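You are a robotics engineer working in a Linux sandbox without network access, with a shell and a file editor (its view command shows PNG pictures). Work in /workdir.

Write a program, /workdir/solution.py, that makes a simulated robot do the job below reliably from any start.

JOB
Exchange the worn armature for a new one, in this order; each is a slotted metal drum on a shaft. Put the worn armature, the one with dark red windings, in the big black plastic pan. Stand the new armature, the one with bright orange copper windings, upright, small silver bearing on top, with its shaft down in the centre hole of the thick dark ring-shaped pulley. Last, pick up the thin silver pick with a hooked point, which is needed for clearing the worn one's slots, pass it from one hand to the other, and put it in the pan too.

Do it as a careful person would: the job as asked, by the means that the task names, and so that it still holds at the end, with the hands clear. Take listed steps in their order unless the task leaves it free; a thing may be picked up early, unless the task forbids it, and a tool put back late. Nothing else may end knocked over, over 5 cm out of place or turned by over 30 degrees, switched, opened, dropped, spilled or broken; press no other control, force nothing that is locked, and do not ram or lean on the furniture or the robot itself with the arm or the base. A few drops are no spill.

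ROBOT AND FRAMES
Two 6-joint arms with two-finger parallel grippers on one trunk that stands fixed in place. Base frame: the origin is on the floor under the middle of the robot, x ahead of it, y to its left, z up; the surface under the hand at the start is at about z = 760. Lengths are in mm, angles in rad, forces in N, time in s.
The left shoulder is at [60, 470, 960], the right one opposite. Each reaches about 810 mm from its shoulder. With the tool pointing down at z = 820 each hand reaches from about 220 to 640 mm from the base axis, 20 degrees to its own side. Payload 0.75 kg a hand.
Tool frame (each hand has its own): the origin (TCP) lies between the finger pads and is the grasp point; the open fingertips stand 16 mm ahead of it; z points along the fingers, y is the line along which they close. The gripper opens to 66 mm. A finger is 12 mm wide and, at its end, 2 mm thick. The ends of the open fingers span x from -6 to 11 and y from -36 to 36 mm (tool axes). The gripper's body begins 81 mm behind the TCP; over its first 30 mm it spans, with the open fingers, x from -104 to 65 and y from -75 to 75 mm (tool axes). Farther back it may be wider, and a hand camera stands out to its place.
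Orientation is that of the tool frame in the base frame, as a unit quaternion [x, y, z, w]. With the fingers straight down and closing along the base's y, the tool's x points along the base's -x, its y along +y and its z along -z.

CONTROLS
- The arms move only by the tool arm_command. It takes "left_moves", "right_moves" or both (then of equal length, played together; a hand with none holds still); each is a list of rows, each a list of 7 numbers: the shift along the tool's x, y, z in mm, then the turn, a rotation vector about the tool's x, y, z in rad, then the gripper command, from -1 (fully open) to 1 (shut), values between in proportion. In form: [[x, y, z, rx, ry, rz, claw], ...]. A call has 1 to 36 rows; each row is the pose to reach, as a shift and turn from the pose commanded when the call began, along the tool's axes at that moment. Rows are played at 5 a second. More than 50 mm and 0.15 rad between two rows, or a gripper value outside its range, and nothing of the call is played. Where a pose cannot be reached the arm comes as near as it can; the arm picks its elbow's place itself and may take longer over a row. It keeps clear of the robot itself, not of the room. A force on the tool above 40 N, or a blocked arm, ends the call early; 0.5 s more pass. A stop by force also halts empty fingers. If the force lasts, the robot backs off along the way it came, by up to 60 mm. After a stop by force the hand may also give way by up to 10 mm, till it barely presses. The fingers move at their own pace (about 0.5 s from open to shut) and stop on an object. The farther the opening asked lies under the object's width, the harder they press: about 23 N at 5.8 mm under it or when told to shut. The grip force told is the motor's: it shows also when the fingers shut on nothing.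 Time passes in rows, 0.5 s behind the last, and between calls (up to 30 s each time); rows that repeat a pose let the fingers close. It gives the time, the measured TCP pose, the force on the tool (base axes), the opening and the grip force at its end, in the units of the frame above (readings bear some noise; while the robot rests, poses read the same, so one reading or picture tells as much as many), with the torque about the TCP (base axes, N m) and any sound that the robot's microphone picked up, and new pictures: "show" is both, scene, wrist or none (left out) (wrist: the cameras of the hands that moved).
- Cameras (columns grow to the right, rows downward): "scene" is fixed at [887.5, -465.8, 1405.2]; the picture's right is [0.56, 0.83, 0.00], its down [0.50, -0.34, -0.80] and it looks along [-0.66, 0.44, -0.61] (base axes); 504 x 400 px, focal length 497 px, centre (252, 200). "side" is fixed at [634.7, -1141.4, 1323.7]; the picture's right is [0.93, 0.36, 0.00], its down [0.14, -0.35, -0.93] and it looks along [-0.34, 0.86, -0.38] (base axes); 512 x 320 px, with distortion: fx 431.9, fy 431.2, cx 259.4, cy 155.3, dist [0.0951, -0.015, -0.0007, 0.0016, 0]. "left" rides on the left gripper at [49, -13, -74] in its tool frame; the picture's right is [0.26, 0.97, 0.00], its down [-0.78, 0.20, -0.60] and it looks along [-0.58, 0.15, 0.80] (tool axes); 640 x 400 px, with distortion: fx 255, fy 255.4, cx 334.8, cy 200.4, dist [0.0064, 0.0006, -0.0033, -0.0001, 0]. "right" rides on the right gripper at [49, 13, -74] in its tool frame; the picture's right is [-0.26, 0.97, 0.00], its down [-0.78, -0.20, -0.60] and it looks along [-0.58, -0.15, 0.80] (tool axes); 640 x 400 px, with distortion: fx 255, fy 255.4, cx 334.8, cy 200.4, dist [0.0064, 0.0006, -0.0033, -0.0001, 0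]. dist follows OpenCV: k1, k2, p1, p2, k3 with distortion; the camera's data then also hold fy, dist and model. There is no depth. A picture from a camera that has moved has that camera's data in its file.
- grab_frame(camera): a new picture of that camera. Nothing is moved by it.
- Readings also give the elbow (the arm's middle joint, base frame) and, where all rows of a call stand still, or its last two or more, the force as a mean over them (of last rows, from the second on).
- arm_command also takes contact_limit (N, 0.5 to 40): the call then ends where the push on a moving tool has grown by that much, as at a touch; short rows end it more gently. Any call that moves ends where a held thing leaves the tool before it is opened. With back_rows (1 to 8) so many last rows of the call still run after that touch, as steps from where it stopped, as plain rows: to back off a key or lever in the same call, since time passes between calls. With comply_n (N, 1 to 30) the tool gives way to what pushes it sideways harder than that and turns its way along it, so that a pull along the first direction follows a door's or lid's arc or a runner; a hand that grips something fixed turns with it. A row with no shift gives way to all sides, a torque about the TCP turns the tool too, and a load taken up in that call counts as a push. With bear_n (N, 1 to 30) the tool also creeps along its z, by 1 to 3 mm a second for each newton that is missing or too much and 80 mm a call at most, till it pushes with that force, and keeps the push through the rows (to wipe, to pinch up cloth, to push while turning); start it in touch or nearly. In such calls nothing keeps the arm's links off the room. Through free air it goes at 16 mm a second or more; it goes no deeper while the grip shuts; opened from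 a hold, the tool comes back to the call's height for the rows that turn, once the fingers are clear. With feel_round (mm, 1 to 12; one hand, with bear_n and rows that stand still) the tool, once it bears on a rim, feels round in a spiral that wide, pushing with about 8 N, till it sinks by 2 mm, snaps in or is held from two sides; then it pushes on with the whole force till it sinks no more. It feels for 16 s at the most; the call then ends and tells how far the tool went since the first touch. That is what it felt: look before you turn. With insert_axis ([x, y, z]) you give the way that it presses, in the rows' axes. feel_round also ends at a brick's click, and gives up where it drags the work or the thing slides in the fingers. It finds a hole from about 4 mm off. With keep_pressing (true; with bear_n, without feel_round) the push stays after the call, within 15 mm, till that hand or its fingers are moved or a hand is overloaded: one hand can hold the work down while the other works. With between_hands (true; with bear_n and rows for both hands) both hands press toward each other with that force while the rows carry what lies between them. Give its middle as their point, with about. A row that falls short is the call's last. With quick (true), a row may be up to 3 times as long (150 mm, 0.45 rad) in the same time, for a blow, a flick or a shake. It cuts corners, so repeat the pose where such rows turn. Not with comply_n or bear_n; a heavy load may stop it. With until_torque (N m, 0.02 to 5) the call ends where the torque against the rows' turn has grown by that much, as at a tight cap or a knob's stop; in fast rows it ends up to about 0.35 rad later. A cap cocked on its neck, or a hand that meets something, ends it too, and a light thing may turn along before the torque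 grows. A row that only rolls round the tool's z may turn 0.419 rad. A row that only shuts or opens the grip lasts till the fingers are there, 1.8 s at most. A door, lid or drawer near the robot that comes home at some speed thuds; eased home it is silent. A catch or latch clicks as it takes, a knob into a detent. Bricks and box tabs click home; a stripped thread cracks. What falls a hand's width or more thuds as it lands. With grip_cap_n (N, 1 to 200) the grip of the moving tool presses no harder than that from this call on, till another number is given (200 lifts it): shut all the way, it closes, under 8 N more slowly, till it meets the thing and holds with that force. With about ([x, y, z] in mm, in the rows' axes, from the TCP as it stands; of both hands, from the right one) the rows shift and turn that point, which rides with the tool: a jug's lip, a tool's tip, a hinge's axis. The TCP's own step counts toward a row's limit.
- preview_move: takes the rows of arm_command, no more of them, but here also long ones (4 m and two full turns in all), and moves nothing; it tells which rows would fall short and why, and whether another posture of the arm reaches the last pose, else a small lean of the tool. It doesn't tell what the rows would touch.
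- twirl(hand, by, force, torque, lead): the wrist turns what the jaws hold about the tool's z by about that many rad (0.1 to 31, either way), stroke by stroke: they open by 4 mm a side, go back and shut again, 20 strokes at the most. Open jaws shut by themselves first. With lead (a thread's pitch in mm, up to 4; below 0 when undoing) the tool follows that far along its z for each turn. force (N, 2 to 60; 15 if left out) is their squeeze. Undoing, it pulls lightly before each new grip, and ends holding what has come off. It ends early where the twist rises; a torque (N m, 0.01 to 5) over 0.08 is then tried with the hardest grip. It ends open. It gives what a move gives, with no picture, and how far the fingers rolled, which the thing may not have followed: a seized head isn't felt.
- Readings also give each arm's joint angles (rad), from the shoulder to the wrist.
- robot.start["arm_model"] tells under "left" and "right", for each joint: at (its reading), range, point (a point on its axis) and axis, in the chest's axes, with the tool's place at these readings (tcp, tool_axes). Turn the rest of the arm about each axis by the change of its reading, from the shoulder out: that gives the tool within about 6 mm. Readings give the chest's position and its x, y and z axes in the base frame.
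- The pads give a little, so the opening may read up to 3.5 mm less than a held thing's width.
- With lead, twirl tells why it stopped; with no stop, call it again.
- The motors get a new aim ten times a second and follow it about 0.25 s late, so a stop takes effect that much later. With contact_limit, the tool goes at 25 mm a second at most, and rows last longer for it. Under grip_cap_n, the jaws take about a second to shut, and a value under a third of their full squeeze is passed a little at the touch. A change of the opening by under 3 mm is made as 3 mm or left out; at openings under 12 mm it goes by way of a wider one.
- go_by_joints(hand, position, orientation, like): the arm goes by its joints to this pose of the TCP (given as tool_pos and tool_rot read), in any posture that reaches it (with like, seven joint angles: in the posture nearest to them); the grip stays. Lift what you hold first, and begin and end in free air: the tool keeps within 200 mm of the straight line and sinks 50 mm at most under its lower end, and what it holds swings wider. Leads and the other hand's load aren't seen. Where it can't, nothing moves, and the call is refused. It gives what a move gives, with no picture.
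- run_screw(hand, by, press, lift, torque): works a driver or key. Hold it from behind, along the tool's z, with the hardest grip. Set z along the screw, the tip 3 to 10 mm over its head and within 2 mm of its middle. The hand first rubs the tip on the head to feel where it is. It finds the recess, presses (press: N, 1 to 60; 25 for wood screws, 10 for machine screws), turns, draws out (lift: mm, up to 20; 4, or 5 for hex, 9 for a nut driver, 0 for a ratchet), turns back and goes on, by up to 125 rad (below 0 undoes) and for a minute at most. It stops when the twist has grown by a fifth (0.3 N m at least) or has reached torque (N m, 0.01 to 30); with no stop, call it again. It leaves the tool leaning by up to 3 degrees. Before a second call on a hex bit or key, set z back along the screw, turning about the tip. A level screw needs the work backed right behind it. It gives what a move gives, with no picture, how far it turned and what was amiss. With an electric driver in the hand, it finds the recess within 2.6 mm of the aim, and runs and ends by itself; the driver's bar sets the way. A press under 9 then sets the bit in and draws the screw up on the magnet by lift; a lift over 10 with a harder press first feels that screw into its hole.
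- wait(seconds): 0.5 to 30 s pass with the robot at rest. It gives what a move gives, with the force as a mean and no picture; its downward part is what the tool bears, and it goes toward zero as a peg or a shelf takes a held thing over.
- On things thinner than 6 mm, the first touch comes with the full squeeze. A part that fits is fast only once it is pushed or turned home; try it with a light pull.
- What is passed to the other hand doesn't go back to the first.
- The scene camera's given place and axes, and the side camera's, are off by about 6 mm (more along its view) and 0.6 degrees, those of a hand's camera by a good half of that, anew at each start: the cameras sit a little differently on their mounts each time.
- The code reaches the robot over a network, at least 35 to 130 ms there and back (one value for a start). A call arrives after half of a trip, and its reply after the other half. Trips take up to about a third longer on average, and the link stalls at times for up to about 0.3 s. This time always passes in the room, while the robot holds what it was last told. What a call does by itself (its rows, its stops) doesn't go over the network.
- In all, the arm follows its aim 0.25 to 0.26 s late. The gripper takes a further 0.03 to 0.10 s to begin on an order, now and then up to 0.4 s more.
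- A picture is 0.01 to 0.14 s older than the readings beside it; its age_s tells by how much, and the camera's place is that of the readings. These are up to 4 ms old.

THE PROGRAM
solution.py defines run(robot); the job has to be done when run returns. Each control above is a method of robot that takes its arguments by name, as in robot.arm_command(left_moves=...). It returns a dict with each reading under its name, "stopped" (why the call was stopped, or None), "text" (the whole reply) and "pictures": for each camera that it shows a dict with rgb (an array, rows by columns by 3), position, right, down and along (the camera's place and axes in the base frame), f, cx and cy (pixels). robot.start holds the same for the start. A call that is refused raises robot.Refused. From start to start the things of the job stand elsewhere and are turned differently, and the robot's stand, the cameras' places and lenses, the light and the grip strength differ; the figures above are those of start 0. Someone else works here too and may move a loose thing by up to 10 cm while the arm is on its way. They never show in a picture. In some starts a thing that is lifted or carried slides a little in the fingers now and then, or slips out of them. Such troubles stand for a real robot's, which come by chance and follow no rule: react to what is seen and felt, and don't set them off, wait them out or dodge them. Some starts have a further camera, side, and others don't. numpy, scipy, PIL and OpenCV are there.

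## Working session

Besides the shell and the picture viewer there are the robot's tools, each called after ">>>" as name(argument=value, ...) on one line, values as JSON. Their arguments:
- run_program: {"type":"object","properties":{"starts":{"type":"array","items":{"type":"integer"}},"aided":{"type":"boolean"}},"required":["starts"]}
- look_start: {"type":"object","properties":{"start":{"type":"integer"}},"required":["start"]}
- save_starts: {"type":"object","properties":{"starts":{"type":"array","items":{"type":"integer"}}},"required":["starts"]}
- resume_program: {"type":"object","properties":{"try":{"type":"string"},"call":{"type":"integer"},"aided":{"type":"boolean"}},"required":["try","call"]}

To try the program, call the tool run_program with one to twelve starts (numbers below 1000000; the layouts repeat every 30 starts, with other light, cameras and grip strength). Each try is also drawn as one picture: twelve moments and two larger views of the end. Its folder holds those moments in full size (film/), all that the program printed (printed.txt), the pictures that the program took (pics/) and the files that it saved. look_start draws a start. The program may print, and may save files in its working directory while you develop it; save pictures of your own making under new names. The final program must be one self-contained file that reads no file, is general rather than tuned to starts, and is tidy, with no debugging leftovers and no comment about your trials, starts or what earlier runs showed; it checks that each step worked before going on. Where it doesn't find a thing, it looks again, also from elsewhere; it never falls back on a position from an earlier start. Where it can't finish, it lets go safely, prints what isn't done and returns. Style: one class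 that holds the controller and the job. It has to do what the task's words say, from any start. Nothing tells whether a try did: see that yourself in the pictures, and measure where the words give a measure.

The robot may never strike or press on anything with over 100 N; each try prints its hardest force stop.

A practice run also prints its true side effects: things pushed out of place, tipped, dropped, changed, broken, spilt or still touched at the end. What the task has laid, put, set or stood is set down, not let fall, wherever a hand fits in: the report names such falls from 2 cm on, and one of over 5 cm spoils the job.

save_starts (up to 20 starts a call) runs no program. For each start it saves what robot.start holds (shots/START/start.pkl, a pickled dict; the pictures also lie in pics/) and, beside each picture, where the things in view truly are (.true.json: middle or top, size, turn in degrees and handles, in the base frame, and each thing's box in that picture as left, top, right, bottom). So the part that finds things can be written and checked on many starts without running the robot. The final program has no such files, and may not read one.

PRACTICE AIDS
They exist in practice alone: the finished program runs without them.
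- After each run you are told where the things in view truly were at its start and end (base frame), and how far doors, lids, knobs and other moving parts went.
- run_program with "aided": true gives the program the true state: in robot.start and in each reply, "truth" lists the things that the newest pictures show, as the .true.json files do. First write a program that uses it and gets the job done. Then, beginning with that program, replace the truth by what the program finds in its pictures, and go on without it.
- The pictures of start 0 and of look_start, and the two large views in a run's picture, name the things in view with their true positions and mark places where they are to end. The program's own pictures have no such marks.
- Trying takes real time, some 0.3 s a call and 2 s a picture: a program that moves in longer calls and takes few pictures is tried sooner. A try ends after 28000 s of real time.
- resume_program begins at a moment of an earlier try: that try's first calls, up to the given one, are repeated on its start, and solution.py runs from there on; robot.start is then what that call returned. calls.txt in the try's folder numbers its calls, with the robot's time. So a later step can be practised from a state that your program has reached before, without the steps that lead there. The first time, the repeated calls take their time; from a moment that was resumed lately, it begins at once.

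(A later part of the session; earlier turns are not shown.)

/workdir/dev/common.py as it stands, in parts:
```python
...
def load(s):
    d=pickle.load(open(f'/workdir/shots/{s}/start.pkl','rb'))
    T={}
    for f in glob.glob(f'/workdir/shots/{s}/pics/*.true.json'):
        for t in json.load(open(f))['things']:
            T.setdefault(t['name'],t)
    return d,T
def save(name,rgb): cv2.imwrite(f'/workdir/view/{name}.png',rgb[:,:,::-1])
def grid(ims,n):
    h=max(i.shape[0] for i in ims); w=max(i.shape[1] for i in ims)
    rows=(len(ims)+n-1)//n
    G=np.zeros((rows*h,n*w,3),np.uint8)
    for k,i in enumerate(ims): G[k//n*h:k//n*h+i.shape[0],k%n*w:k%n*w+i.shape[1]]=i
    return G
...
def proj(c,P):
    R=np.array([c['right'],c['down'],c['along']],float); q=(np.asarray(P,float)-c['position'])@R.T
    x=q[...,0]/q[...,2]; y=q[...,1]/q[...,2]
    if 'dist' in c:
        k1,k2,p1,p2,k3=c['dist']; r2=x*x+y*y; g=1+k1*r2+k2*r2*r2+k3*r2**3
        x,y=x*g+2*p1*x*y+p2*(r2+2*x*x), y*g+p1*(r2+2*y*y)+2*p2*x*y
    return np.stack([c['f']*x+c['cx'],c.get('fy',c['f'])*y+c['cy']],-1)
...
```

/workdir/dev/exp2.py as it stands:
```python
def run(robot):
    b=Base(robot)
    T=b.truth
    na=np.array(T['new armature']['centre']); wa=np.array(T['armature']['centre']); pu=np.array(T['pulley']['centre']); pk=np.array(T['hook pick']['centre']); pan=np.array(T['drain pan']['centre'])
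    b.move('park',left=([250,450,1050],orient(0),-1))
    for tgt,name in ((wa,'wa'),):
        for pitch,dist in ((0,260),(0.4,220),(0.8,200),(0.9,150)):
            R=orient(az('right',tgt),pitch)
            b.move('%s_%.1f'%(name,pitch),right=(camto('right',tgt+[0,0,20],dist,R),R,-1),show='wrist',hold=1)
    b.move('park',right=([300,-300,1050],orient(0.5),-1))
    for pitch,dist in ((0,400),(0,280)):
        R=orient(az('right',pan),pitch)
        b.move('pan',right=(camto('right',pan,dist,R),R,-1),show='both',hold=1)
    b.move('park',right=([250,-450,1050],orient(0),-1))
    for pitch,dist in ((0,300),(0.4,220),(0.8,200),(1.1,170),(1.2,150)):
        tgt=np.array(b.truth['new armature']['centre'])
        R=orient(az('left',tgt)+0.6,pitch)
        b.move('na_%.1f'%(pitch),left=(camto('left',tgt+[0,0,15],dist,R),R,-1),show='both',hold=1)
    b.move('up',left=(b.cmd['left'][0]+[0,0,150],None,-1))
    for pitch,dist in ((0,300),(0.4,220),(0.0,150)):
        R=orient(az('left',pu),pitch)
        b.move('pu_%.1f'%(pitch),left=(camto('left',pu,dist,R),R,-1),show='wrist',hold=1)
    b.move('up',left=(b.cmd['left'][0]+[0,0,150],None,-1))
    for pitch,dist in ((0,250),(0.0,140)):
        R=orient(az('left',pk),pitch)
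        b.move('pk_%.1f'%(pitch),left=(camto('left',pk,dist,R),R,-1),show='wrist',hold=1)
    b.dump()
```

View /workdir/view/a.png

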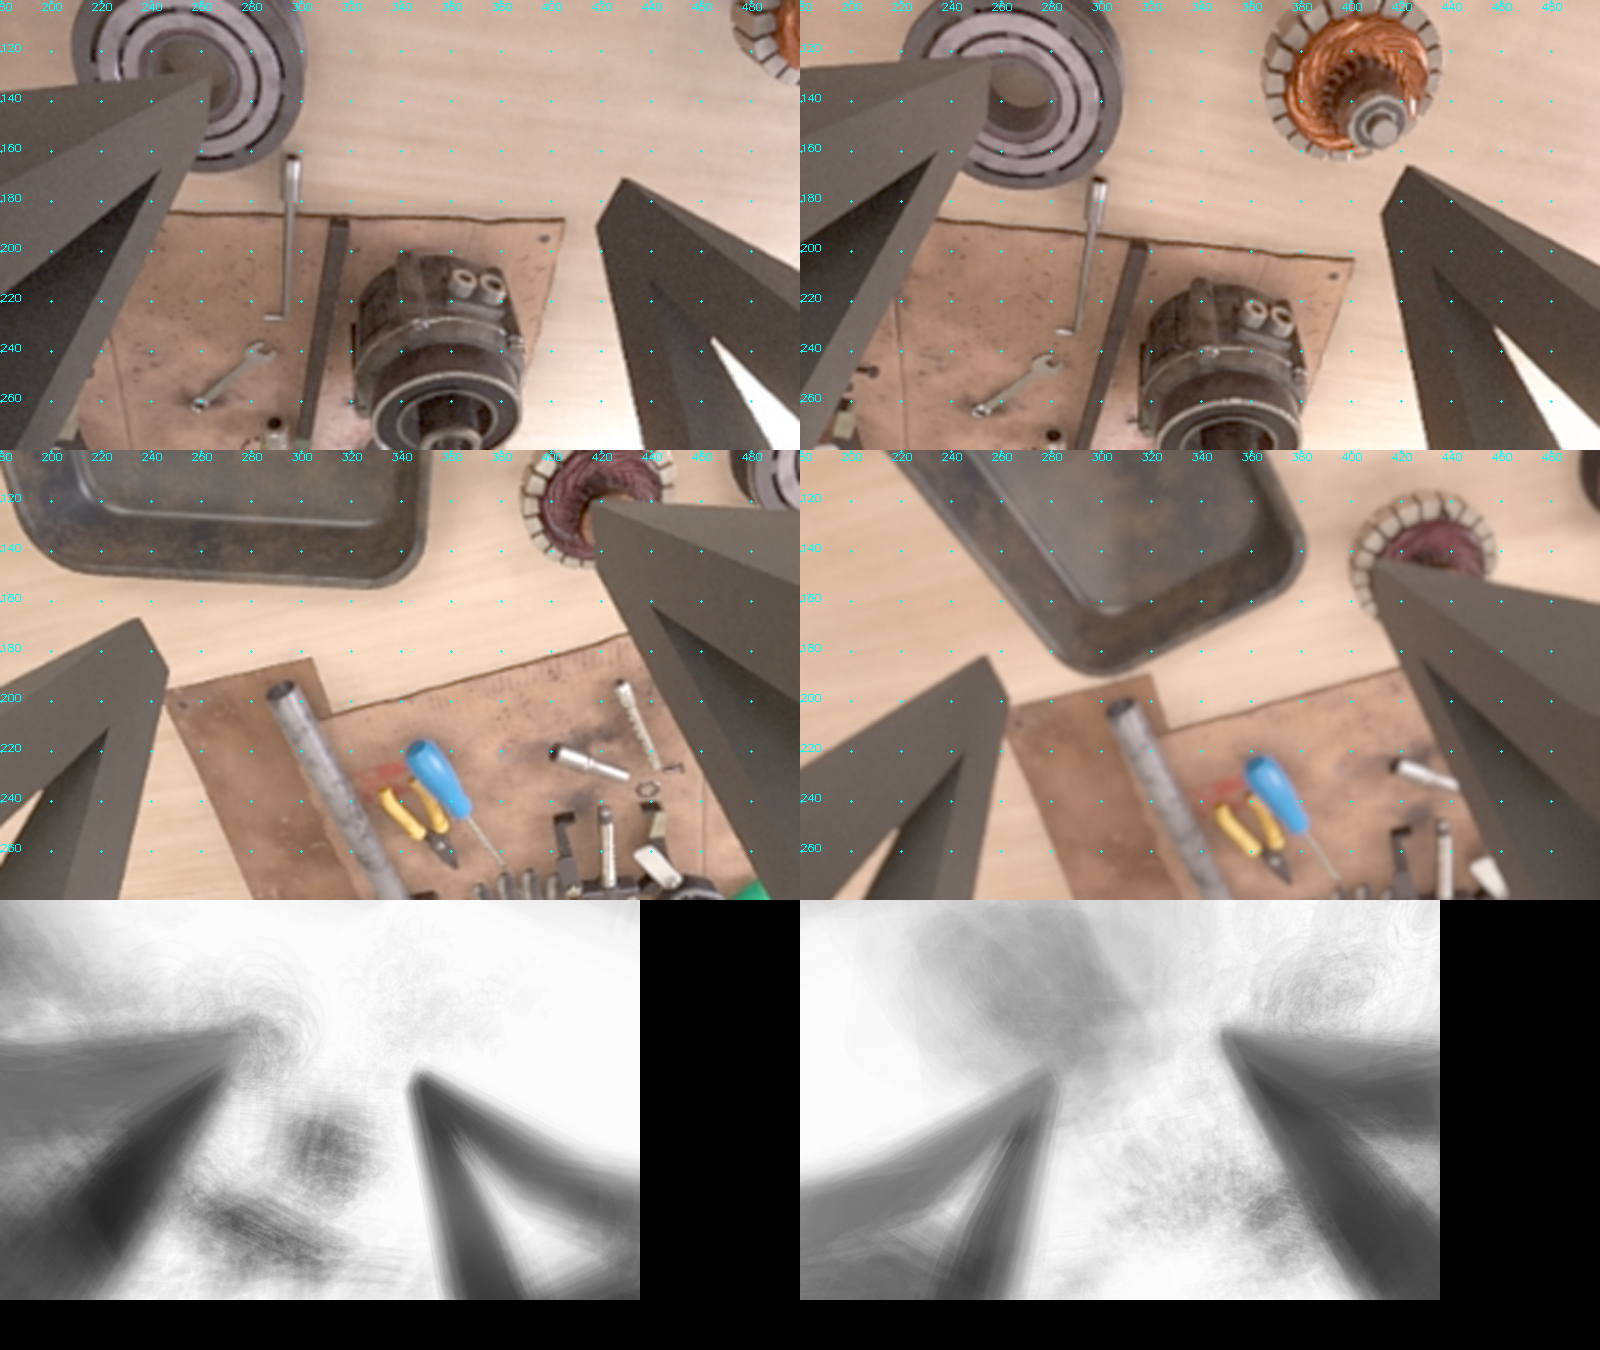

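```bash
cd /workdir/dev; cat > v0.py <<'E'
import numpy as np, cv2
from types import SimpleNamespace as NS
from scipy.spatial.transform import Rotation as Rot
def rv(v): return cv2.Rodrigues(np.array(v,float))[0]
def unit(v): return np.asarray(v,float)/np.linalg.norm(v)
def camera(pic):
    K=np.array([[pic['f'],0,pic['cx']-.5],[0,pic.get('fy',pic['f']),pic['cy']-.5],[0,0,1]])
    rgb=pic['rgb']
    if 'dist' in pic:
        mx,my=cv2.initUndistortRectifyMap(K,np.array(pic['dist'],float),None,K,rgb.shape[1::-1],cv2.CV_32FC1)
        rgb=cv2.remap(rgb,mx,my,cv2.INTER_CUBIC,borderMode=cv2.BORDER_REPLICATE)
    u,_,vt=np.linalg.svd(np.array([pic['right'],pic['down'],pic['along']],float))
    return NS(rgb=rgb,K=K,R=u@vt,p=np.array(pic['position'],float))
def project(c,P):
    q=(P-c.p)@(c.K@c.R).T
    return q[...,:2]/np.maximum(q[...,2:],1.0)
def ring(r,z,n=40):
    a=np.arange(n)*2*np.pi/n
    return np.c_[r*np.cos(a),r*np.sin(a),np.full(n,z)]
def rrect(l,w,r,z):
    a=(np.arange(4)[:,None]+np.linspace(0,1,7)).ravel()*np.pi/2; m=np.repeat(np.arange(4),7)*np.pi/2+np.pi/4
    return np.c_[(l-r)*np.sign(np.cos(m))+r*np.cos(a),(w-r)*np.sign(np.sin(m))+r*np.sin(a),np.full(28,z)]
def lathe(*rows): return [(np.vstack([ring(r0,z0),ring(r1,z1)]),k) for z0,r0,z1,r1,k in rows]
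def armature(w): return lathe((0,4.7,34,4.7,'shaft'),(34,28,44,31,w),(44,38,64,38,'drum'),(64,38,64,38,'drumtop'),(64,31,73,29,w),(73,20,80,14,'wires'),(80,13,91.5,13,'comm'),(91.5,4.7,95.5,4.7,'shaft'),(95.5,11,103,11,'bearing'),(103,4.7,110,4.7,'shaft'))
PULLEY=lathe((0,52,4,52,'pulley'),(4,48,30,48,'pulley'),(30,52,36,52,'pulley'),(36,40,36,40,'plate'),(36,23,36,23,'seal'),(36,17.5,36,17.5,'bore'))
PAN=[(np.vstack([rrect(92,62,20,0),rrect(106,76,22,55)]),'pan'),(np.vstack([rrect(110,80,25,54),rrect(110,80,25,58)]),'pan')]
def render(c,model,R,p,shape=None):
    ids=np.zeros(shape or c.rgb.shape[:2],np.uint8); zc=(c.p-p)@R[:,2]
    for i in sorted(range(len(model)),key=lambda i:-abs(model[i][0][:,2].mean()-zc)):
        uv=project(c,model[i][0]@R.T+p)
        cv2.fillConvexPoly(ids,cv2.convexHull(np.int32(np.clip(uv,-3000,3000)*16+.5)),i+1,cv2.LINE_8,4)
    return ids
E
cat > col.py <<'E'
from common import *
from v0 import *
S={}
ims=[]
for s in range(40):
    d,T=load(s)
    for cam in ('scene','left','right'):
        c=camera(d['pictures'][cam]); tt={t['name']:t for t in json.load(open(f'../shots/{s}/pics/000_{cam}.true.json'))['things']}
        rgb=c.rgb.astype(np.float32); L=np.log(rgb+6)
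        # table colour: warm and bright pixels
        m=(rgb[...,0]>110)&(rgb[...,0]<250)&(L[...,0]-L[...,2]>0.25)&(L[...,0]-L[...,2]<0.9)
        tab=np.median(L[m],0)
        def add(k,mask):
            x=L[mask]-tab
            if len(x): S.setdefault(k,[]).append(x[np.random.choice(len(x),40)])
        for n,model in (('armature',armature('wine')),('new armature',armature('copper')),('pulley',PULLEY),('drain pan',PAN)):
            if n not in tt or 'box' not in tt[n]: continue
            b=np.array(tt[n]['box']); 
            if cam!='scene' and (b[3]>125 or b[1]<0): continue
            p=np.array(tt[n]['centre']); p[2]=760; R=rv([0,0,np.radians(tt[n]['yaw'])])
            uv=project(c,np.vstack([m[0] for m in model])@R.T+p); sh=(b[:2]+b[2:])/2-(uv.min(0)+uv.max(0))/2
            c2=NS(**vars(c)); c2.K=c.K.copy(); c2.K[:2,2]+=sh
            ids=render(c2,model,R,p)
            for i,(_,k) in enumerate(model):
                add(k,cv2.erode(np.uint8(ids==i+1),np.ones((3,3)))>0)
            add('around',(cv2.dilate(np.uint8(ids>0),np.ones((25,25)))>0)&~(cv2.dilate(np.uint8(ids>0),np.ones((7,7)))>0))
        if s<12: print(s,cam,np.exp(tab).round(),end=' | ')
P=[]
for k in ['around','copper','wine','drum','drumtop','pulley','plate','pan','bearing','comm']:
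    x=np.vstack(S[k]); Y=x.mean(1); a=x[:,0]-x[:,1]; b=x[:,1]-x[:,2]
    print(k,np.percentile(np.c_[Y,a,b],[10,50,90],axis=0).round(2).T.tolist())
    for (u,v) in ((a,b),(a,Y/2+0.5)):
        im=np.full((300,300,3),255,np.uint8); 
        for g in np.arange(-1,1.01,.25): cv2.line(im,(int(130+g*160),0),(int(130+g*160),300),(220,220,220)); cv2.line(im,(0,int(150-g*160)),(300,int(150-g*160)),(220,220,220))
        for i,j in zip(u,v): cv2.circle(im,(int(130+i*160),int(150-j*160)),0,(200,0,0))
        cv2.putText(im,k,(5,15),0,.5,(0,0,0)); P.append(im)
save('a',grid(P[0:10:2]+P[1:10:2]+P[10::2]+P[11::2],5))
E
python3 col.py
```

```text
0 scene [200. 164. 139.] | 0 left [168. 131. 110.] | 0 right [206. 160. 125.] | 1 scene [202. 158. 128.] | 1 left [179. 140. 115.] | 1 right [219. 170. 130.] | 2 scene [185. 152. 122.] | 2 left [191. 149. 120.] | 2 right [197. 148. 115.] | 3 scene [194. 155. 129.] | 3 left [178. 134. 108.] | 3 right [192. 146. 116.] | 4 scene [192. 155. 127.] | 4 left [188. 143. 115.] | 4 right [206. 156. 123.] | 5 scene [200. 158. 132.] | 5 left [227. 173. 137.] | 5 right [200. 155. 122.] | 6 scene [214. 169. 138.] | 6 left [215. 168. 137.] | 6 right [210. 164. 132.] | 7 scene [206. 155. 127.] | 7 left [193. 152. 125.] | 7 right [219. 167. 132.] | 8 scene [211. 159. 125.] | 8 left [182. 142. 116.] | 8 right [232. 182. 146.] | 9 scene [197. 151. 126.] | 9 left [198. 155. 127.] | 9 right [235. 178. 141.] | 10 scene [180. 144. 119.] | 10 left [173. 134. 110.] | 10 right [204. 156. 128.] | 11 scene [210. 171. 143.] | 11 left [199. 158. 131.] | 11 right [199. 151. 121.] | around [[-0.48, 0.01, 0.19], [-0.04, 0.01, 0.06], [-0.06, -0.0, 0.04]]
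copper [[-1.69, -0.9, 0.12], [-0.05, 0.51, 0.85], [-0.09, 0.29, 0.82]]
wine [[-2.14, -1.4, -0.75], [0.01, 0.31, 0.64], [-0.26, -0.16, 0.01]]
drum [[-1.1, -0.62, -0.13], [-0.01, 0.09, 0.23], [-0.04, 0.06, 0.2]]
drumtop [[-1.18, -0.35, 0.19], [-0.1, -0.03, 0.15], [-0.1, -0.04, 0.1]]
pulley [[-2.06, -1.01, -0.27], [-0.09, -0.01, 0.17], [-0.21, -0.1, 0.03]]
plate [[-1.06, -0.2, 0.31], [-0.13, -0.08, 0.05], [-0.29, -0.23, -0.2]]
pan [[-1.77, -1.11, -0.65], [-0.13, 0.03, 0.11], [-0.14, -0.0, 0.09]]
bearing [[-1.17, -0.37, 0.36], [-0.2, -0.04, 0.13], [-0.18, -0.08, 0.04]]
comm [[-2.69, -1.89, -1.21], [0.21, 0.45, 0.95], [-0.11, 0.13, 0.43]]
```

View /workdir/view/a.png

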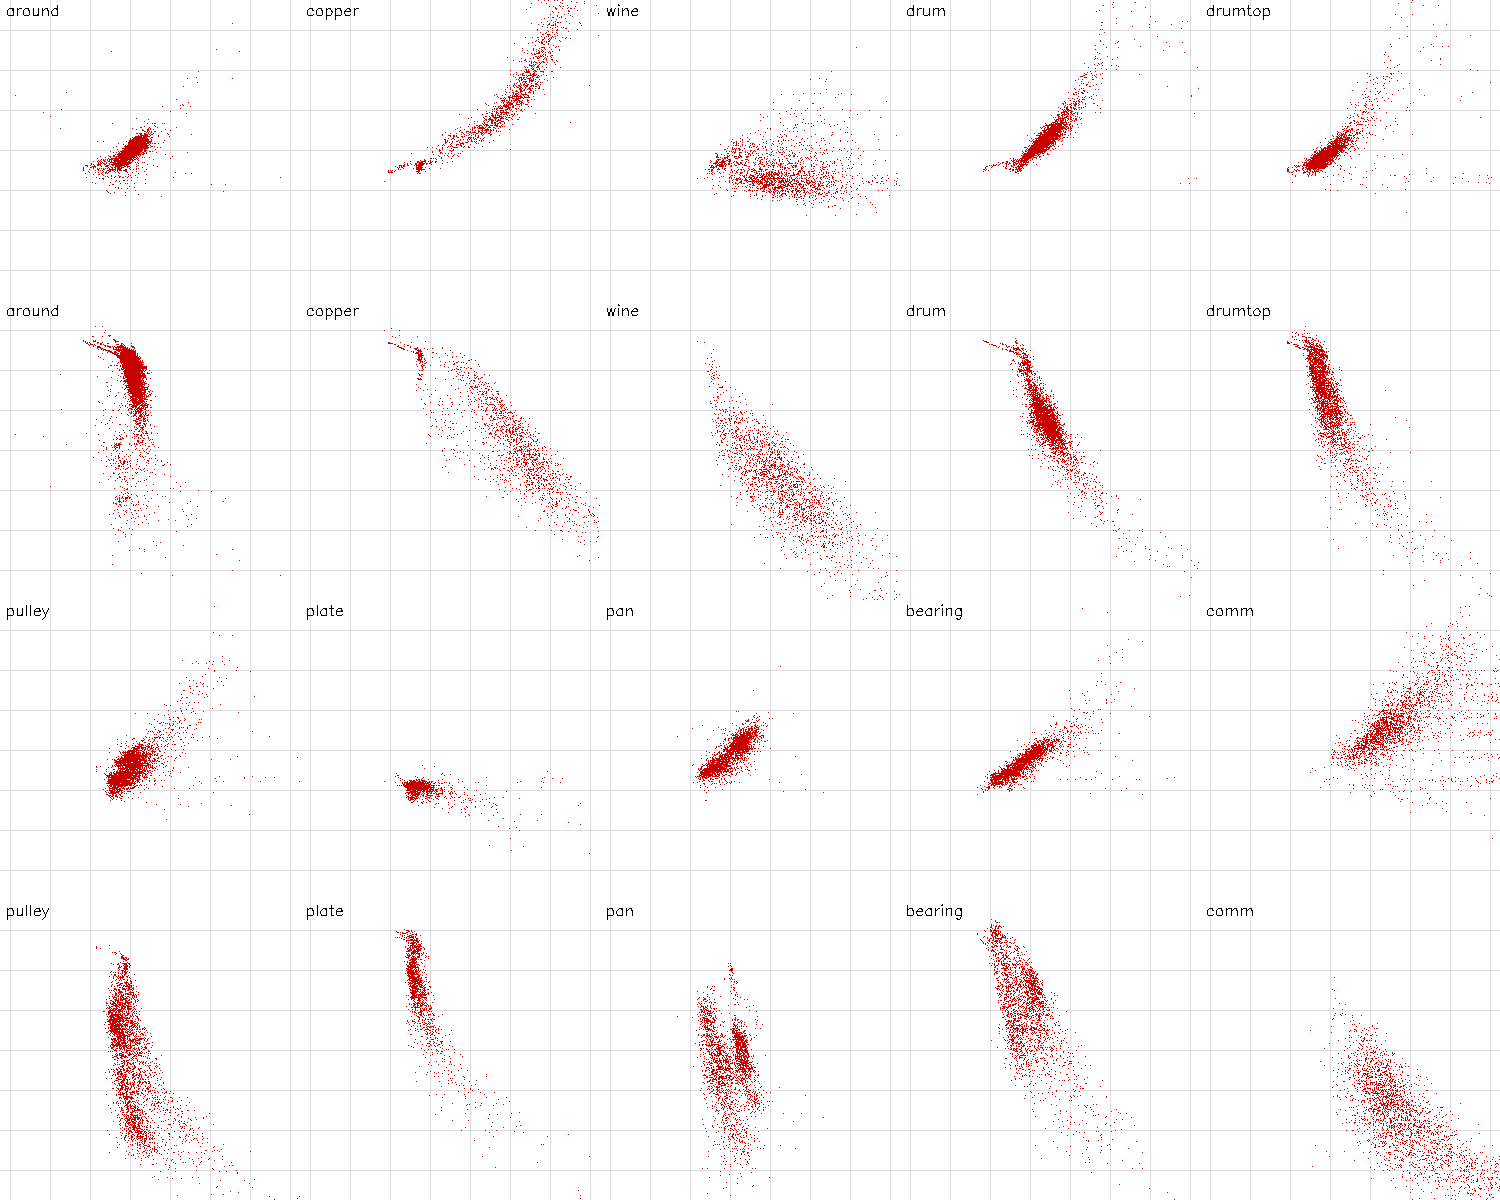

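```bash
cd /workdir/dev; cat >> v0.py <<'E'
from scipy.ndimage import gaussian_filter1d
def features(rgb):
    L=np.log(cv2.GaussianBlur(rgb.astype(np.float32),(0,0),0.6)+6)
    m=(rgb[...,0]>110)&(rgb[...,0]<250)&(L[...,0]-L[...,2]>0.25)&(L[...,0]-L[...,2]<0.9)
    L-=np.median(L[m],0) if m.sum()>500 else np.log(np.float32([200,155,125]))
    return np.dstack([L.mean(2),L[...,0]-L[...,1],L[...,1]-L[...,2]]).astype(np.float32)
def sample(im,uv,nearest=False):
    uv=uv.astype(np.float32)
    return cv2.remap(im,uv[...,0],uv[...,1],cv2.INTER_NEAREST if nearest else cv2.INTER_LINEAR)
def edges(c,model,R,p,reach,skip=(),n=90,smooth=1.6,polar=None):
    """outline points of each part, and how far off the nearest edge in the picture is"""
    ids=render(c,model,R,p); out=[]
    s=np.arange(-np.ceil(reach)-2,np.ceil(reach)+2.1,0.5)
    for i,(pts,k) in enumerate(model):
        if k in skip: continue
        P=pts@R.T+p; uv=project(c,P)
        h=cv2.convexHull(uv.astype(np.float32),returnPoints=False).ravel()
        if len(h)<3: continue
        h=np.r_[h,h[0]]; seg=np.diff(uv[h],axis=0); ln=np.linalg.norm(seg,axis=1)+1e-9; cum=np.r_[0,np.cumsum(ln)]
        m=int(np.clip(cum[-1]/2.5,16,n)); t=(np.arange(m)+.5)*cum[-1]/m
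        j=np.searchsorted(cum,t)-1; f=((t-cum[j])/ln[j])[:,None]
        depth=(P[h]-c.p)@c.R[2]; f=f/depth[j+1,None]/(f/depth[j+1,None]+(1-f)/depth[j,None])
        X=P[h[j]]*(1-f)+P[h[j+1]]*f; x=project(c,X); nrm=seg[j][:,::-1]*[1,-1]/ln[j,None]
        line=x[:,None]+nrm[:,None]*s[:,None]
        side=sample(ids,x[:,None]+nrm[:,None]*np.array([-1.2,1.2])[:,None],True)
        ok=(side[:,0]==i+1)&(side[:,1]!=i+1)&(sample(c.free,line[:,[0,len(s)//2,-1]],True).min(1)>0)
        if ok.sum()<3: continue
        tang=nrm[:,None,::-1]*[1,-1]*cum[-1]/m/3
        strip=(sample(c.feat,line)+sample(c.feat,line+tang)+sample(c.feat,line-tang))/3*np.float32([1,1.5,1.5])
        g=(strip[:,4:]-strip[:,:-4])*ok[:,None,None]
        g=gaussian_filter1d(g,smooth,axis=0,mode='wrap')/np.maximum(gaussian_filter1d(ok*1.0,smooth,mode='wrap'),.3)[:,None,None]
        g=np.linalg.norm(g,axis=2) if polar is None else np.maximum(g[...,0]*polar,0)
        o=s[2:-2]; peak=(g[:,1:-1]>=g[:,2:])&(g[:,1:-1]>g[:,:-2])
        val=peak*np.sqrt(g[:,1:-1])*np.exp(-0.5*(o[1:-1]/reach)**2*1.5)
        b=val.argmax(1)+1; r=np.arange(m); g0,g1,g2=g[r,b-1],g[r,b],g[r,b+1]
        off=o[b]+0.25*(g0-g2)/np.minimum(g0-2*g1+g2,-1e-6)
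        w=np.clip(g1/0.25,0,1)*(val.max(1)>0)*min(1.5,cum[-1]/m/2.5)
        out.append(np.c_[X,nrm,np.clip(off,-reach-1,reach+1),w,np.full(m,i)][ok])
    return np.vstack(out) if out else np.zeros((0,8))
def shift_jac(c,X,nrm):
    """pixels along the normal for each mm that X moves"""
    M=c.K@c.R; q=(X-c.p)@M.T
    return (nrm@M[:2]-(nrm*q[:,:2]/q[:,2:]).sum(1)[:,None]*M[2])/q[:,2:]
def overlay(c,E,box=None,z=3,im=None):
    x=project(c,E[:,:3])
    if box is None: box=(*(x.min(0)-12).astype(int),*(x.max(0)+12).astype(int))
    x0,y0,x1,y1=box
    M=np.array([[z,0,(-x0+.5)*z-.5],[0,z,(-y0+.5)*z-.5]],float)
    im=cv2.warpAffine((255*(c.rgb/255.)**0.7).astype(np.uint8),M,(int((x1-x0)*z),int((y1-y0)*z)),flags=cv2.INTER_CUBIC)
    for xx,e in zip(x,E):
        a=M@[*xx,1]; b=M@[*(xx+e[3:5]*e[5]),1]
        if e[6]>0.2: cv2.line(im,tuple(np.int32(a+.5)),tuple(np.int32(b+.5)),(255,255,0))
        cv2.circle(im,tuple(np.int32(a+.5)),0,(0,255,255),-1)
    return im
E
cat > fing.py <<'E'
from common import *
from v0 import *
from scipy.optimize import least_squares
def toolcam(rep,h):
    c=camera(rep['pictures'][h]); Rt=Rot.from_quat(rep[h+'_tool_rot']).as_matrix()
    c.R=c.R@Rt; c.p=Rt.T@(c.p-rep[h+'_tool_pos']); c.feat=features(c.rgb); c.free=np.ones(c.rgb.shape[:2],np.uint8); c.free[300:]=0; c.free[:,:120]=0; c.free[:,540:]=0
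    return c
def fingers(v,gap):
    zt,xa,xb,xa2,xb2,t,t2,xo=v
    f=np.array([[xa,0,zt],[xb,0,zt],[xa,t,zt],[xb,t,zt],[xa2,0,-40],[xb2,0,-40],[xa2,t2,-40],[xo,t2,-40]])+[0,gap/2,0]
    return [(f,'finger'),(f*[1,-1,1],'finger')]
if __name__=='__main__':
    C=[(s,h,toolcam(load(s)[0],h)) for s in range(40) for h in ('left','right')]
    c=C[0][2]; print(c.p,c.R,C[1][2].p,C[1][2].R)
    def back(uv,y):
        d=c.R.T@np.linalg.solve(c.K,[*uv,1]); return (c.p+d*(y-c.p[1])/d[1]).round(1)
    for uv in [(426,171),(414,190),(432,280),(460,196)]: print(back(uv,33))
    for uv in [(260,130),(258,146),(186,280),(180,165)]: print(back(uv,-33))
E
python3 fing.py
```

```text
[ 49.49403539 -12.50596461 -74.10884772] [[ 0.25598477  0.96667941 -0.00164594]
 [-0.77582703  0.20442913 -0.59690966]
 [-0.5766838   0.15407675  0.80230677]] [ 48.80036659  13.04972506 -74.89164771] [[-2.54268613e-01  9.67133386e-01  6.96899677e-04]
 [-7.75797757e-01 -2.03534277e-01 -5.97253412e-01]
 [-5.77481872e-01 -1.52403450e-01  8.02052290e-01]]
[11.8 33.   8.5]
[ 2.1 33.   9.6]
[ -6.3  33.  -26.6]
[ 17.7  33.  -15.3]
[  0.5 -33.   33.8]
[ -6.8 -33.   32.6]
[ -8.2 -33.  -37.4]
[ 21.6 -33.  -34.6]
```

```bash
cd /workdir/dev; cat > fing2.py <<'E'
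from fing import *
C=[(s,h,toolcam(load(s)[0],h)) for s in range(40) for h in ('left','right')]
def coarse(c,model):
    E=edges(c,model,np.eye(3),np.zeros(3),1); E=E[np.isin(E[:,7],(0,1))]
    g=np.stack(np.meshgrid(*[np.arange(-14,14.1,1.4)]*3),-1).reshape(-1,3)
    x=project(c,E[None,:,:3]+g[:,None]); Y=np.ascontiguousarray(cv2.GaussianBlur(c.feat[...,0],(0,0),1.2))
    sc=np.clip(sample(Y,x+E[:,3:5]*3)-sample(Y,x-E[:,3:5]*3),-0.5,0.5).mean(1)
    return g[sc.argmax()],sc.max()
def fit(c,model,t):
    for reach in (5,3,2,2):
        E=edges(c,model,np.eye(3),t,reach,n=400,polar=1); J=shift_jac(c,E[:,:3],E[:,3:5]); w=E[:,6].copy()
        for _ in range(3):
            d=np.linalg.solve((J*w[:,None]).T@J+0.01*np.eye(3),(J*w[:,None]).T@E[:,5]); r=E[:,5]-J@d; w=E[:,6]/(1+(r/0.7)**2)
        t=t+d
    return t,E,np.sqrt((w*r*r).sum()/w.sum()),w.sum()/len(w)
v=np.array([16,-5,6,-9,20,2,14,20.])
T=[coarse(c,fingers(v,66))[0] for s,h,c in C]
for it in range(7):
    R=[fit(c,fingers(v,66),t) for (s,h,c),t in zip(C,T)]; T=np.array([r[0] for r in R])
    print(v.round(2),'mean',np.median(T,0).round(2),'sd',T.std(0).round(2),'rms',np.median([r[2] for r in R]).round(3),np.percentile([r[3] for r in R],[0,10,50]).round(2))
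    # model refinement: distance of edge points to the hull
    def res(vv):
        out=[]; M=fingers(vv,66)
        for (s,h,c),r in zip(C,R):
            E=r[1][::3]; tg=project(c,E[:,:3])+E[:,3:5]*E[:,5:6]; d=np.zeros(len(E))
            for i in (0,1):
                uv=project(c,M[i][0]+r[0]); hh=uv[cv2.convexHull(uv.astype(np.float32),returnPoints=False).ravel()]
                seg=np.roll(hh,-1,0)-hh; n=seg[:,::-1]*[1,-1]/np.linalg.norm(seg,axis=1)[:,None]; m=E[:,7]==i
                d[m]=((tg[m,None]-hh)*n).sum(2).max(1)
            J=shift_jac(c,E[:,:3],E[:,3:5]); w=E[:,6]/(1+(E[:,5]/1.0)**2); dd=np.linalg.solve((J*w[:,None]).T@J+0.01*np.eye(3),(J*w[:,None]).T@d)
            out.append(np.sqrt(w)*(d-J@dd)); out.append((r[0]+dd)*0.15)
        return np.concatenate(out+[(vv-v)*0.5])
    v2=least_squares(res,v,max_nfev=8,diff_step=1e-3).x
    T=T-[(v2[1]+v2[2]-v[1]-v[2])/2,0,v2[0]-v[0]]; v=v2
    if it==2: T=[coarse(c,fingers(v,66))[0] for s,h,c in C]
print(np.array([r[0] for r in R]).round(1)[:12].tolist())
o=np.argsort([r[3] for r in R])
save('a',grid([overlay(C[i][2],R[i][1],(120,90,540,300),1.8) for i in [o[0],o[1],o[20],o[60]]],2))
E
time python3 fing2.py
```

```text
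[16. -5.  6. -9. 20.  2. 14. 20.] mean [ 3.   -1.16 -2.8 ] sd [3.15 2.55 5.7 ] rms 0.587 [0.27 0.32 0.41]
[ 1.559e+01 -4.200e+00  6.680e+00 -9.130e+00  2.000e+01  2.000e-02
  1.460e+01  2.032e+01] mean [ 2.59 -1.32 -2.23] sd [3.22 2.61 5.97] rms 0.506 [0.29 0.34 0.48]
[15.48 -3.96  6.61 -9.3  20.    0.   14.79 20.41] mean [ 2.51 -1.2  -1.8 ] sd [3.27 2.64 6.14] rms 0.466 [0.29 0.35 0.48]
[14.4  -3.06  7.09 -9.29 20.   -0.28 14.97 20.6 ] mean [ 2.57 -1.45 -2.33] sd [3.23 2.89 5.95] rms 0.494 [0.29 0.38 0.48]
[13.07 -2.07  7.63 -9.39 20.   -0.66 15.04 20.73] mean [ 2.32 -1.35 -1.87] sd [3.25 2.99 6.07] rms 0.484 [0.29 0.39 0.5 ]
[11.18 -1.25  8.04 -9.78 20.   -1.15 14.79 20.6 ] mean [ 2.31 -1.25 -1.74] sd [3.2  3.08 5.94] rms 0.463 [0.31 0.39 0.5 ]
[  8.85  -0.23   8.6  -10.2   20.    -1.74  14.48  20.47] mean [ 2.47 -1.22 -1.1 ] sd [3.14 3.18 5.64] rms 0.447 [0.32 0.41 0.52]
[[4.2, 1.0, -3.3], [5.0, 0.2, -0.8], [7.3, -2.4, -6.7], [1.6, 2.2, 1.2], [8.8, -2.2, -6.7], [4.1, 1.1, -0.1], [9.7, -4.9, -8.4], [6.4, -2.5, -11.5], [4.8, -3.4, -2.9], [-7.4, -2.1, 8.6], [2.8, -4.3, 1.7], [4.4, 1.5, 2.4]]
real	0m18.843s
user	0m22.184s
sys	0m1.425s
```

View /workdir/view/a.png

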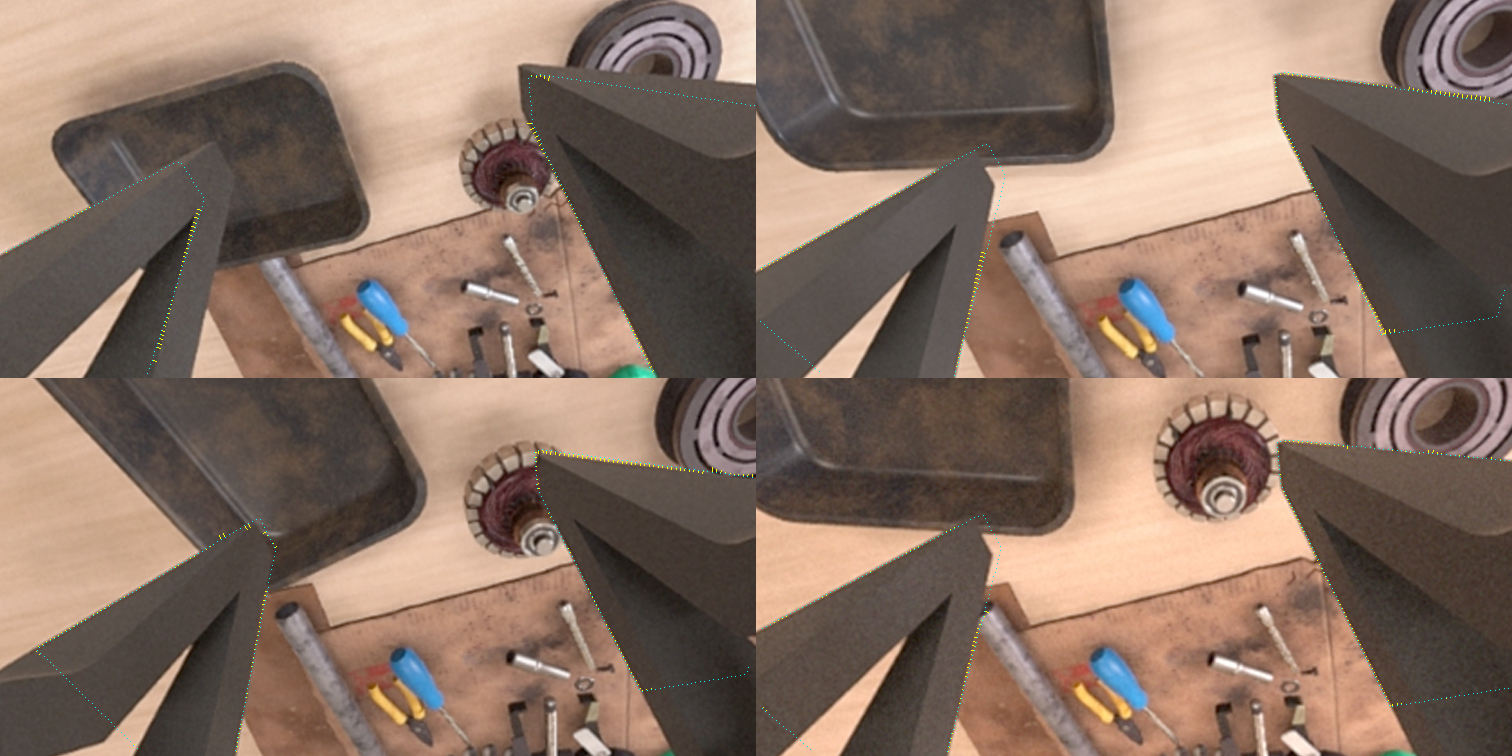

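```bash
cd /workdir/dev; python3 -c "
from fing import *
L=pickle.load(open('../runs/003_start0/log.pkl','rb'))
ims=[]
for h in ('left','right'):
  row=[]
  for tag,_,r in L:
    if tag in ('claw-1.0','claw0.0','claw1.0'):
        c=toolcam(r,h); print(tag,h,r[h+'_finger_gap'],c.p.round(2))
        x0,y0,x1,y1=220,110,450,210; z=3.4
        im=cv2.warpAffine((255*(c.rgb/255.)**0.5).astype(np.uint8),np.array([[z,0,-x0*z],[0,z,-y0*z]]),(int((x1-x0)*z),int((y1-y0)*z)),flags=cv2.INTER_CUBIC)
        for x in range(x0,x1,10):
            if x%20==0: cv2.putText(im,str(x),(int((x-x0)*z)-10,10),0,0.35,(0,255,255),1)
            for y in range(y0,y1,10): cv2.circle(im,(int((x-x0)*z),int((y-y0)*z)),0,(0,255,255),-1)
        for y in range(y0+10,y1,20): cv2.putText(im,str(y),(0,int((y-y0)*z)),0,0.35,(0,255,255),1)
        row.append(im)
  ims.append(np.vstack(row))
save('a',np.hstack(ims))
"
```

```text
claw0.0 left 33.0 [ 49.49 -12.55 -73.74]
claw1.0 left 0.0 [ 49.36 -12.7  -73.82]
claw-1.0 left 65.7 [ 49.54 -12.6  -73.81]
claw0.0 right 33.0 [ 48.9   13.1  -75.02]
claw1.0 right 0.0 [ 48.8   13.15 -74.95]
claw-1.0 right 65.7 [ 48.6   13.2  -75.12]
```

View /workdir/view/a.png

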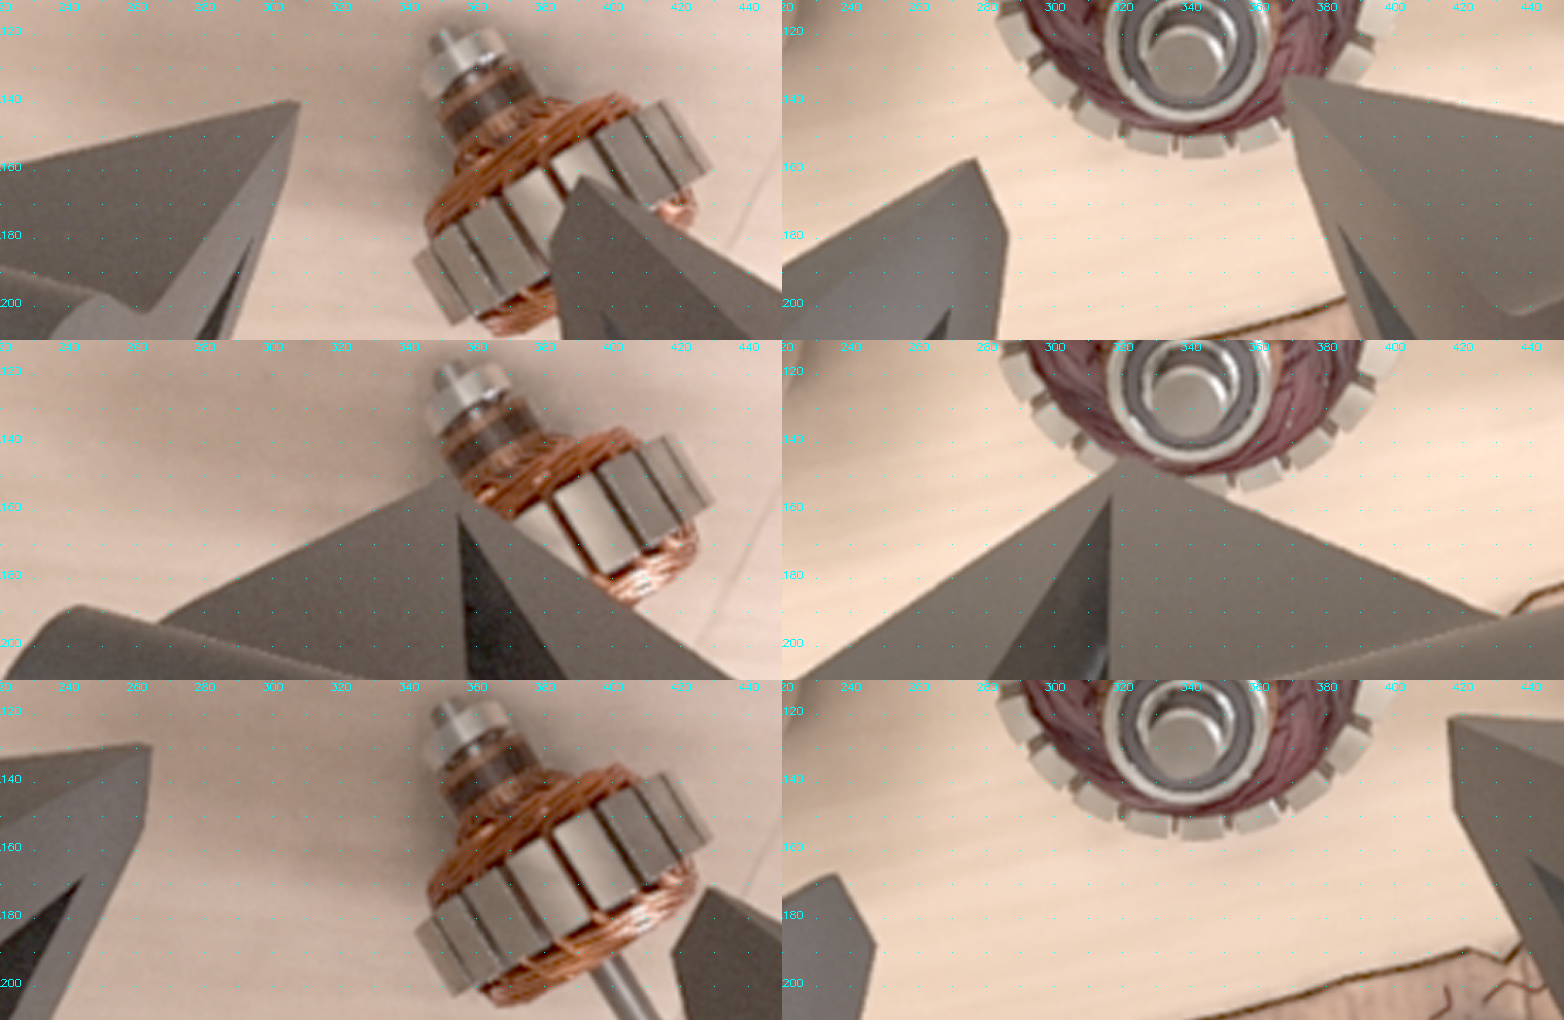

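```bash
cd /workdir/dev; python3 -c "
from fing import *
from scipy.optimize import least_squares
L=pickle.load(open('../runs/003_start0/log.pkl','rb'))
r=[r for t,_,r in L if t=='claw0.0'][0]
obs={'left':[((264.4,129.2),-32.85,0),((262.4,152.5),-32.85,1),((428,170.8),32.85,0),((417.5,190.3),32.85,1),((308,140.3),-16.5,0),((304,163),-16.5,1),((390.3,161.3),16.5,0),((381.5,181.5),16.5,1)],
'right':[((235.5,166.7),-32.85,0),((247.3,188),-32.85,1),((415.8,121.5),32.85,0),((417.5,146.5),32.85,1),((276.5,156.3),-16.5,0),((286.5,178.5),-16.5,1),((367.5,133.8),16.5,0),((371,159),16.5,1)]}
for h in obs:
    c=toolcam(r,h)
    f=lambda v: np.concatenate([project(c,v[3*k:3*k+3]+[0,y+np.sign(y)*v[6],0])-uv for uv,y,k in obs[h]])
    s=least_squares(f,[5,0,16,-5,0,16,0]); print(h,s.x.round(2),np.abs(s.fun).max())
    def back(uv,y):
        d=c.R.T@np.linalg.solve(c.K,[*uv,1]); return (c.p+d*(y-c.p[1])/d[1]).round(1)
    y0=s.x[1]
    if h=='left':
        for uv,y in [((231,210),-32.85),((423,210),32.85),((238,152),-32.85),((220,163),-32.85),((290,210),-16.5),((263,203),-16.5),((450,190),32.85)]: print(uv,back(uv,y+y0))
    else:
        for uv,y in [((241,210),-32.85),((450,208),32.85),((450,133),32.85),((283,210),-16.5),((389,210),16.5),((220,185),-32.85)]: print(uv,back(uv,y+y0))
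"
```

```text
left [ 9.09  4.59 16.06 -0.74  4.8  16.26 -0.  ] 0.9700834235994478
(231, 210) [  0.9 -28.3 -20.5]
(423, 210) [-2.5 37.4  4.4]
(238, 152) [ 16.3 -28.3 -16.3]
(220, 163) [ 20.  -28.3 -28.6]
(290, 210) [ 116.9  -11.9 -154.3]
(263, 203) [ 53.2 -11.9 -78.2]
(450, 190) [12.7 37.4 -3.1]
right [13.51 -1.19  7.65  3.82 -1.33  7.9  -0.08] 1.3457419863994744
(241, 210) [  1.7 -34.   -3.7]
(450, 208) [  1.3  31.7 -23. ]
(450, 133) [ 22.1  31.7 -22.6]
(283, 210) [  0.6 -17.7  -7.5]
(389, 210) [ 17.6  15.3 -38.2]
(220, 185) [ 14.6 -34.   -6.3]
```

```bash
cd /workdir/dev; python3 - <<'E'
s=open('fing.py').read()
a=s.index('def fingers'); b=s.index("if __name__")
s=s[:a]+'''def fingers(v,gap):
    zt,xa,xb,xa2,xb2,t,t2,xo,ys=v
    f=np.array([[xa,0,zt],[xb,0,zt],[xa,t,zt],[xb,t,zt],[xa2,ys,-40],[xb2,ys,-40],[xa2,t2,-40],[xo,t2,-40]])+[0,gap/2,0]
    return [(f,'finger'),(f*[1,-1,1],'finger')]
'''+s[b:]
open('fing.py','w').write(s)
s=open('fing2.py').read()
s=s.replace("v=np.array([16,-5,6,-9,20,2,14,20.])","v=np.array([14,-2,7.8,-6,20,1.5,18,20.,5])")
s=s.replace("    T=T-[(v2[1]+v2[2]-v[1]-v[2])/2,0,v2[0]-v[0]]; v=v2","    T=T-[(v2[1]+v2[2]-v[1]-v[2])/2,0,v2[0]-v[0]]; v=v2; np.set_printoptions(suppress=True)")
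s=s.replace("out.append((r[0]+dd)*0.15)","out.append((r[0]+dd)*0.15*0)").replace("[(vv-v)*0.5]","[(vv-v)*[300,300,.5,.5,.5,.5,.5,.5,.5]]")
s=s.replace("range(7)","range(10)").replace("if it==2:","if it in (2,5):")
s=s.replace("print(np.array([r[0] for r in R]).round(1)[:12].tolist())","print(np.array([r[0] for r in R]).round(1)[:12].tolist()); g=np.array([r[3] for r in R])>0.45; T=np.array([r[0] for r in R]); print(g.sum(),T[g].mean(0),T[g].std(0),T[0::2][g[0::2]].mean(0),T[1::2][g[1::2]].mean(0))")
open('fing2.py','w').write(s)
E
python3 fing2.py
```

```text
[14.  -2.   7.8 -6.  20.   1.5 18.  20.   5. ] mean [-0.91 -0.65  5.41] sd [3.92 2.38 7.39] rms 0.589 [0.14 0.22 0.29]
[14.   -2.    7.59 -5.97 20.    1.36 18.23 20.24  5.03] mean [-0.95 -0.59  4.49] sd [3.94 2.4  7.36] rms 0.479 [0.15 0.26 0.35]
[14.   -2.    7.67 -6.13 20.    0.68 18.72 20.17  5.14] mean [-0.79 -0.58  4.95] sd [3.96 2.44 7.32] rms 0.452 [0.2  0.27 0.36]
[14.   -2.    7.84 -6.32 20.    0.01 19.2  20.05  5.26] mean [-1.32 -0.54  6.79] sd [4.   2.52 7.49] rms 0.453 [0.2  0.26 0.36]
[14.   -2.    7.89 -6.37 20.   -0.   19.48 20.04  5.36] mean [-1.25 -0.55  6.19] sd [4.01 2.54 7.57] rms 0.432 [0.2  0.27 0.37]
[14.   -2.    7.95 -6.44 20.    0.01 19.68 20.05  5.46] mean [-1.32 -0.54  6.29] sd [4.02 2.54 7.6 ] rms 0.431 [0.2  0.26 0.37]
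[14.   -2.    8.   -6.47 20.    0.   19.8  20.06  5.49] mean [-1.31 -0.45  5.74] sd [3.95 2.34 7.3 ] rms 0.441 [0.19 0.26 0.36]
[14.   -2.    8.04 -6.65 20.   -0.01 20.11 20.02  5.67] mean [-1.39 -0.43  5.9 ] sd [3.97 2.32 7.46] rms 0.423 [0.18 0.27 0.38]
[14.   -2.    8.11 -6.72 20.   -0.   20.36 20.01  5.79] mean [-1.47 -0.46  5.26] sd [4.   2.33 7.55] rms 0.418 [0.2  0.28 0.38]
[14.   -2.    8.17 -6.77 20.    0.01 20.53 20.02  5.87] mean [-1.54 -0.44  5.29] sd [4.02 2.34 7.62] rms 0.415 [0.2  0.28 0.39]
[[-2.6, 4.2, 13.3], [6.4, 0.5, -9.1], [1.9, 1.3, 8.4], [2.0, 1.9, -3.8], [0.4, 1.4, 15.8], [4.6, 0.8, -5.4], [5.9, -2.3, 1.1], [-4.4, 1.2, 9.6], [-2.0, -0.4, 14.1], [-10.3, -3.3, 11.3], [-0.4, -1.1, 5.5], [4.3, 0.7, -1.0]]
17 [ 0.75623353 -0.74061524  0.72711122] [2.67396841 1.99489709 3.11653228] [ 0.16199887 -2.92025191  1.2995152 ] [ 0.93907496 -0.0699578   0.55098692]
```

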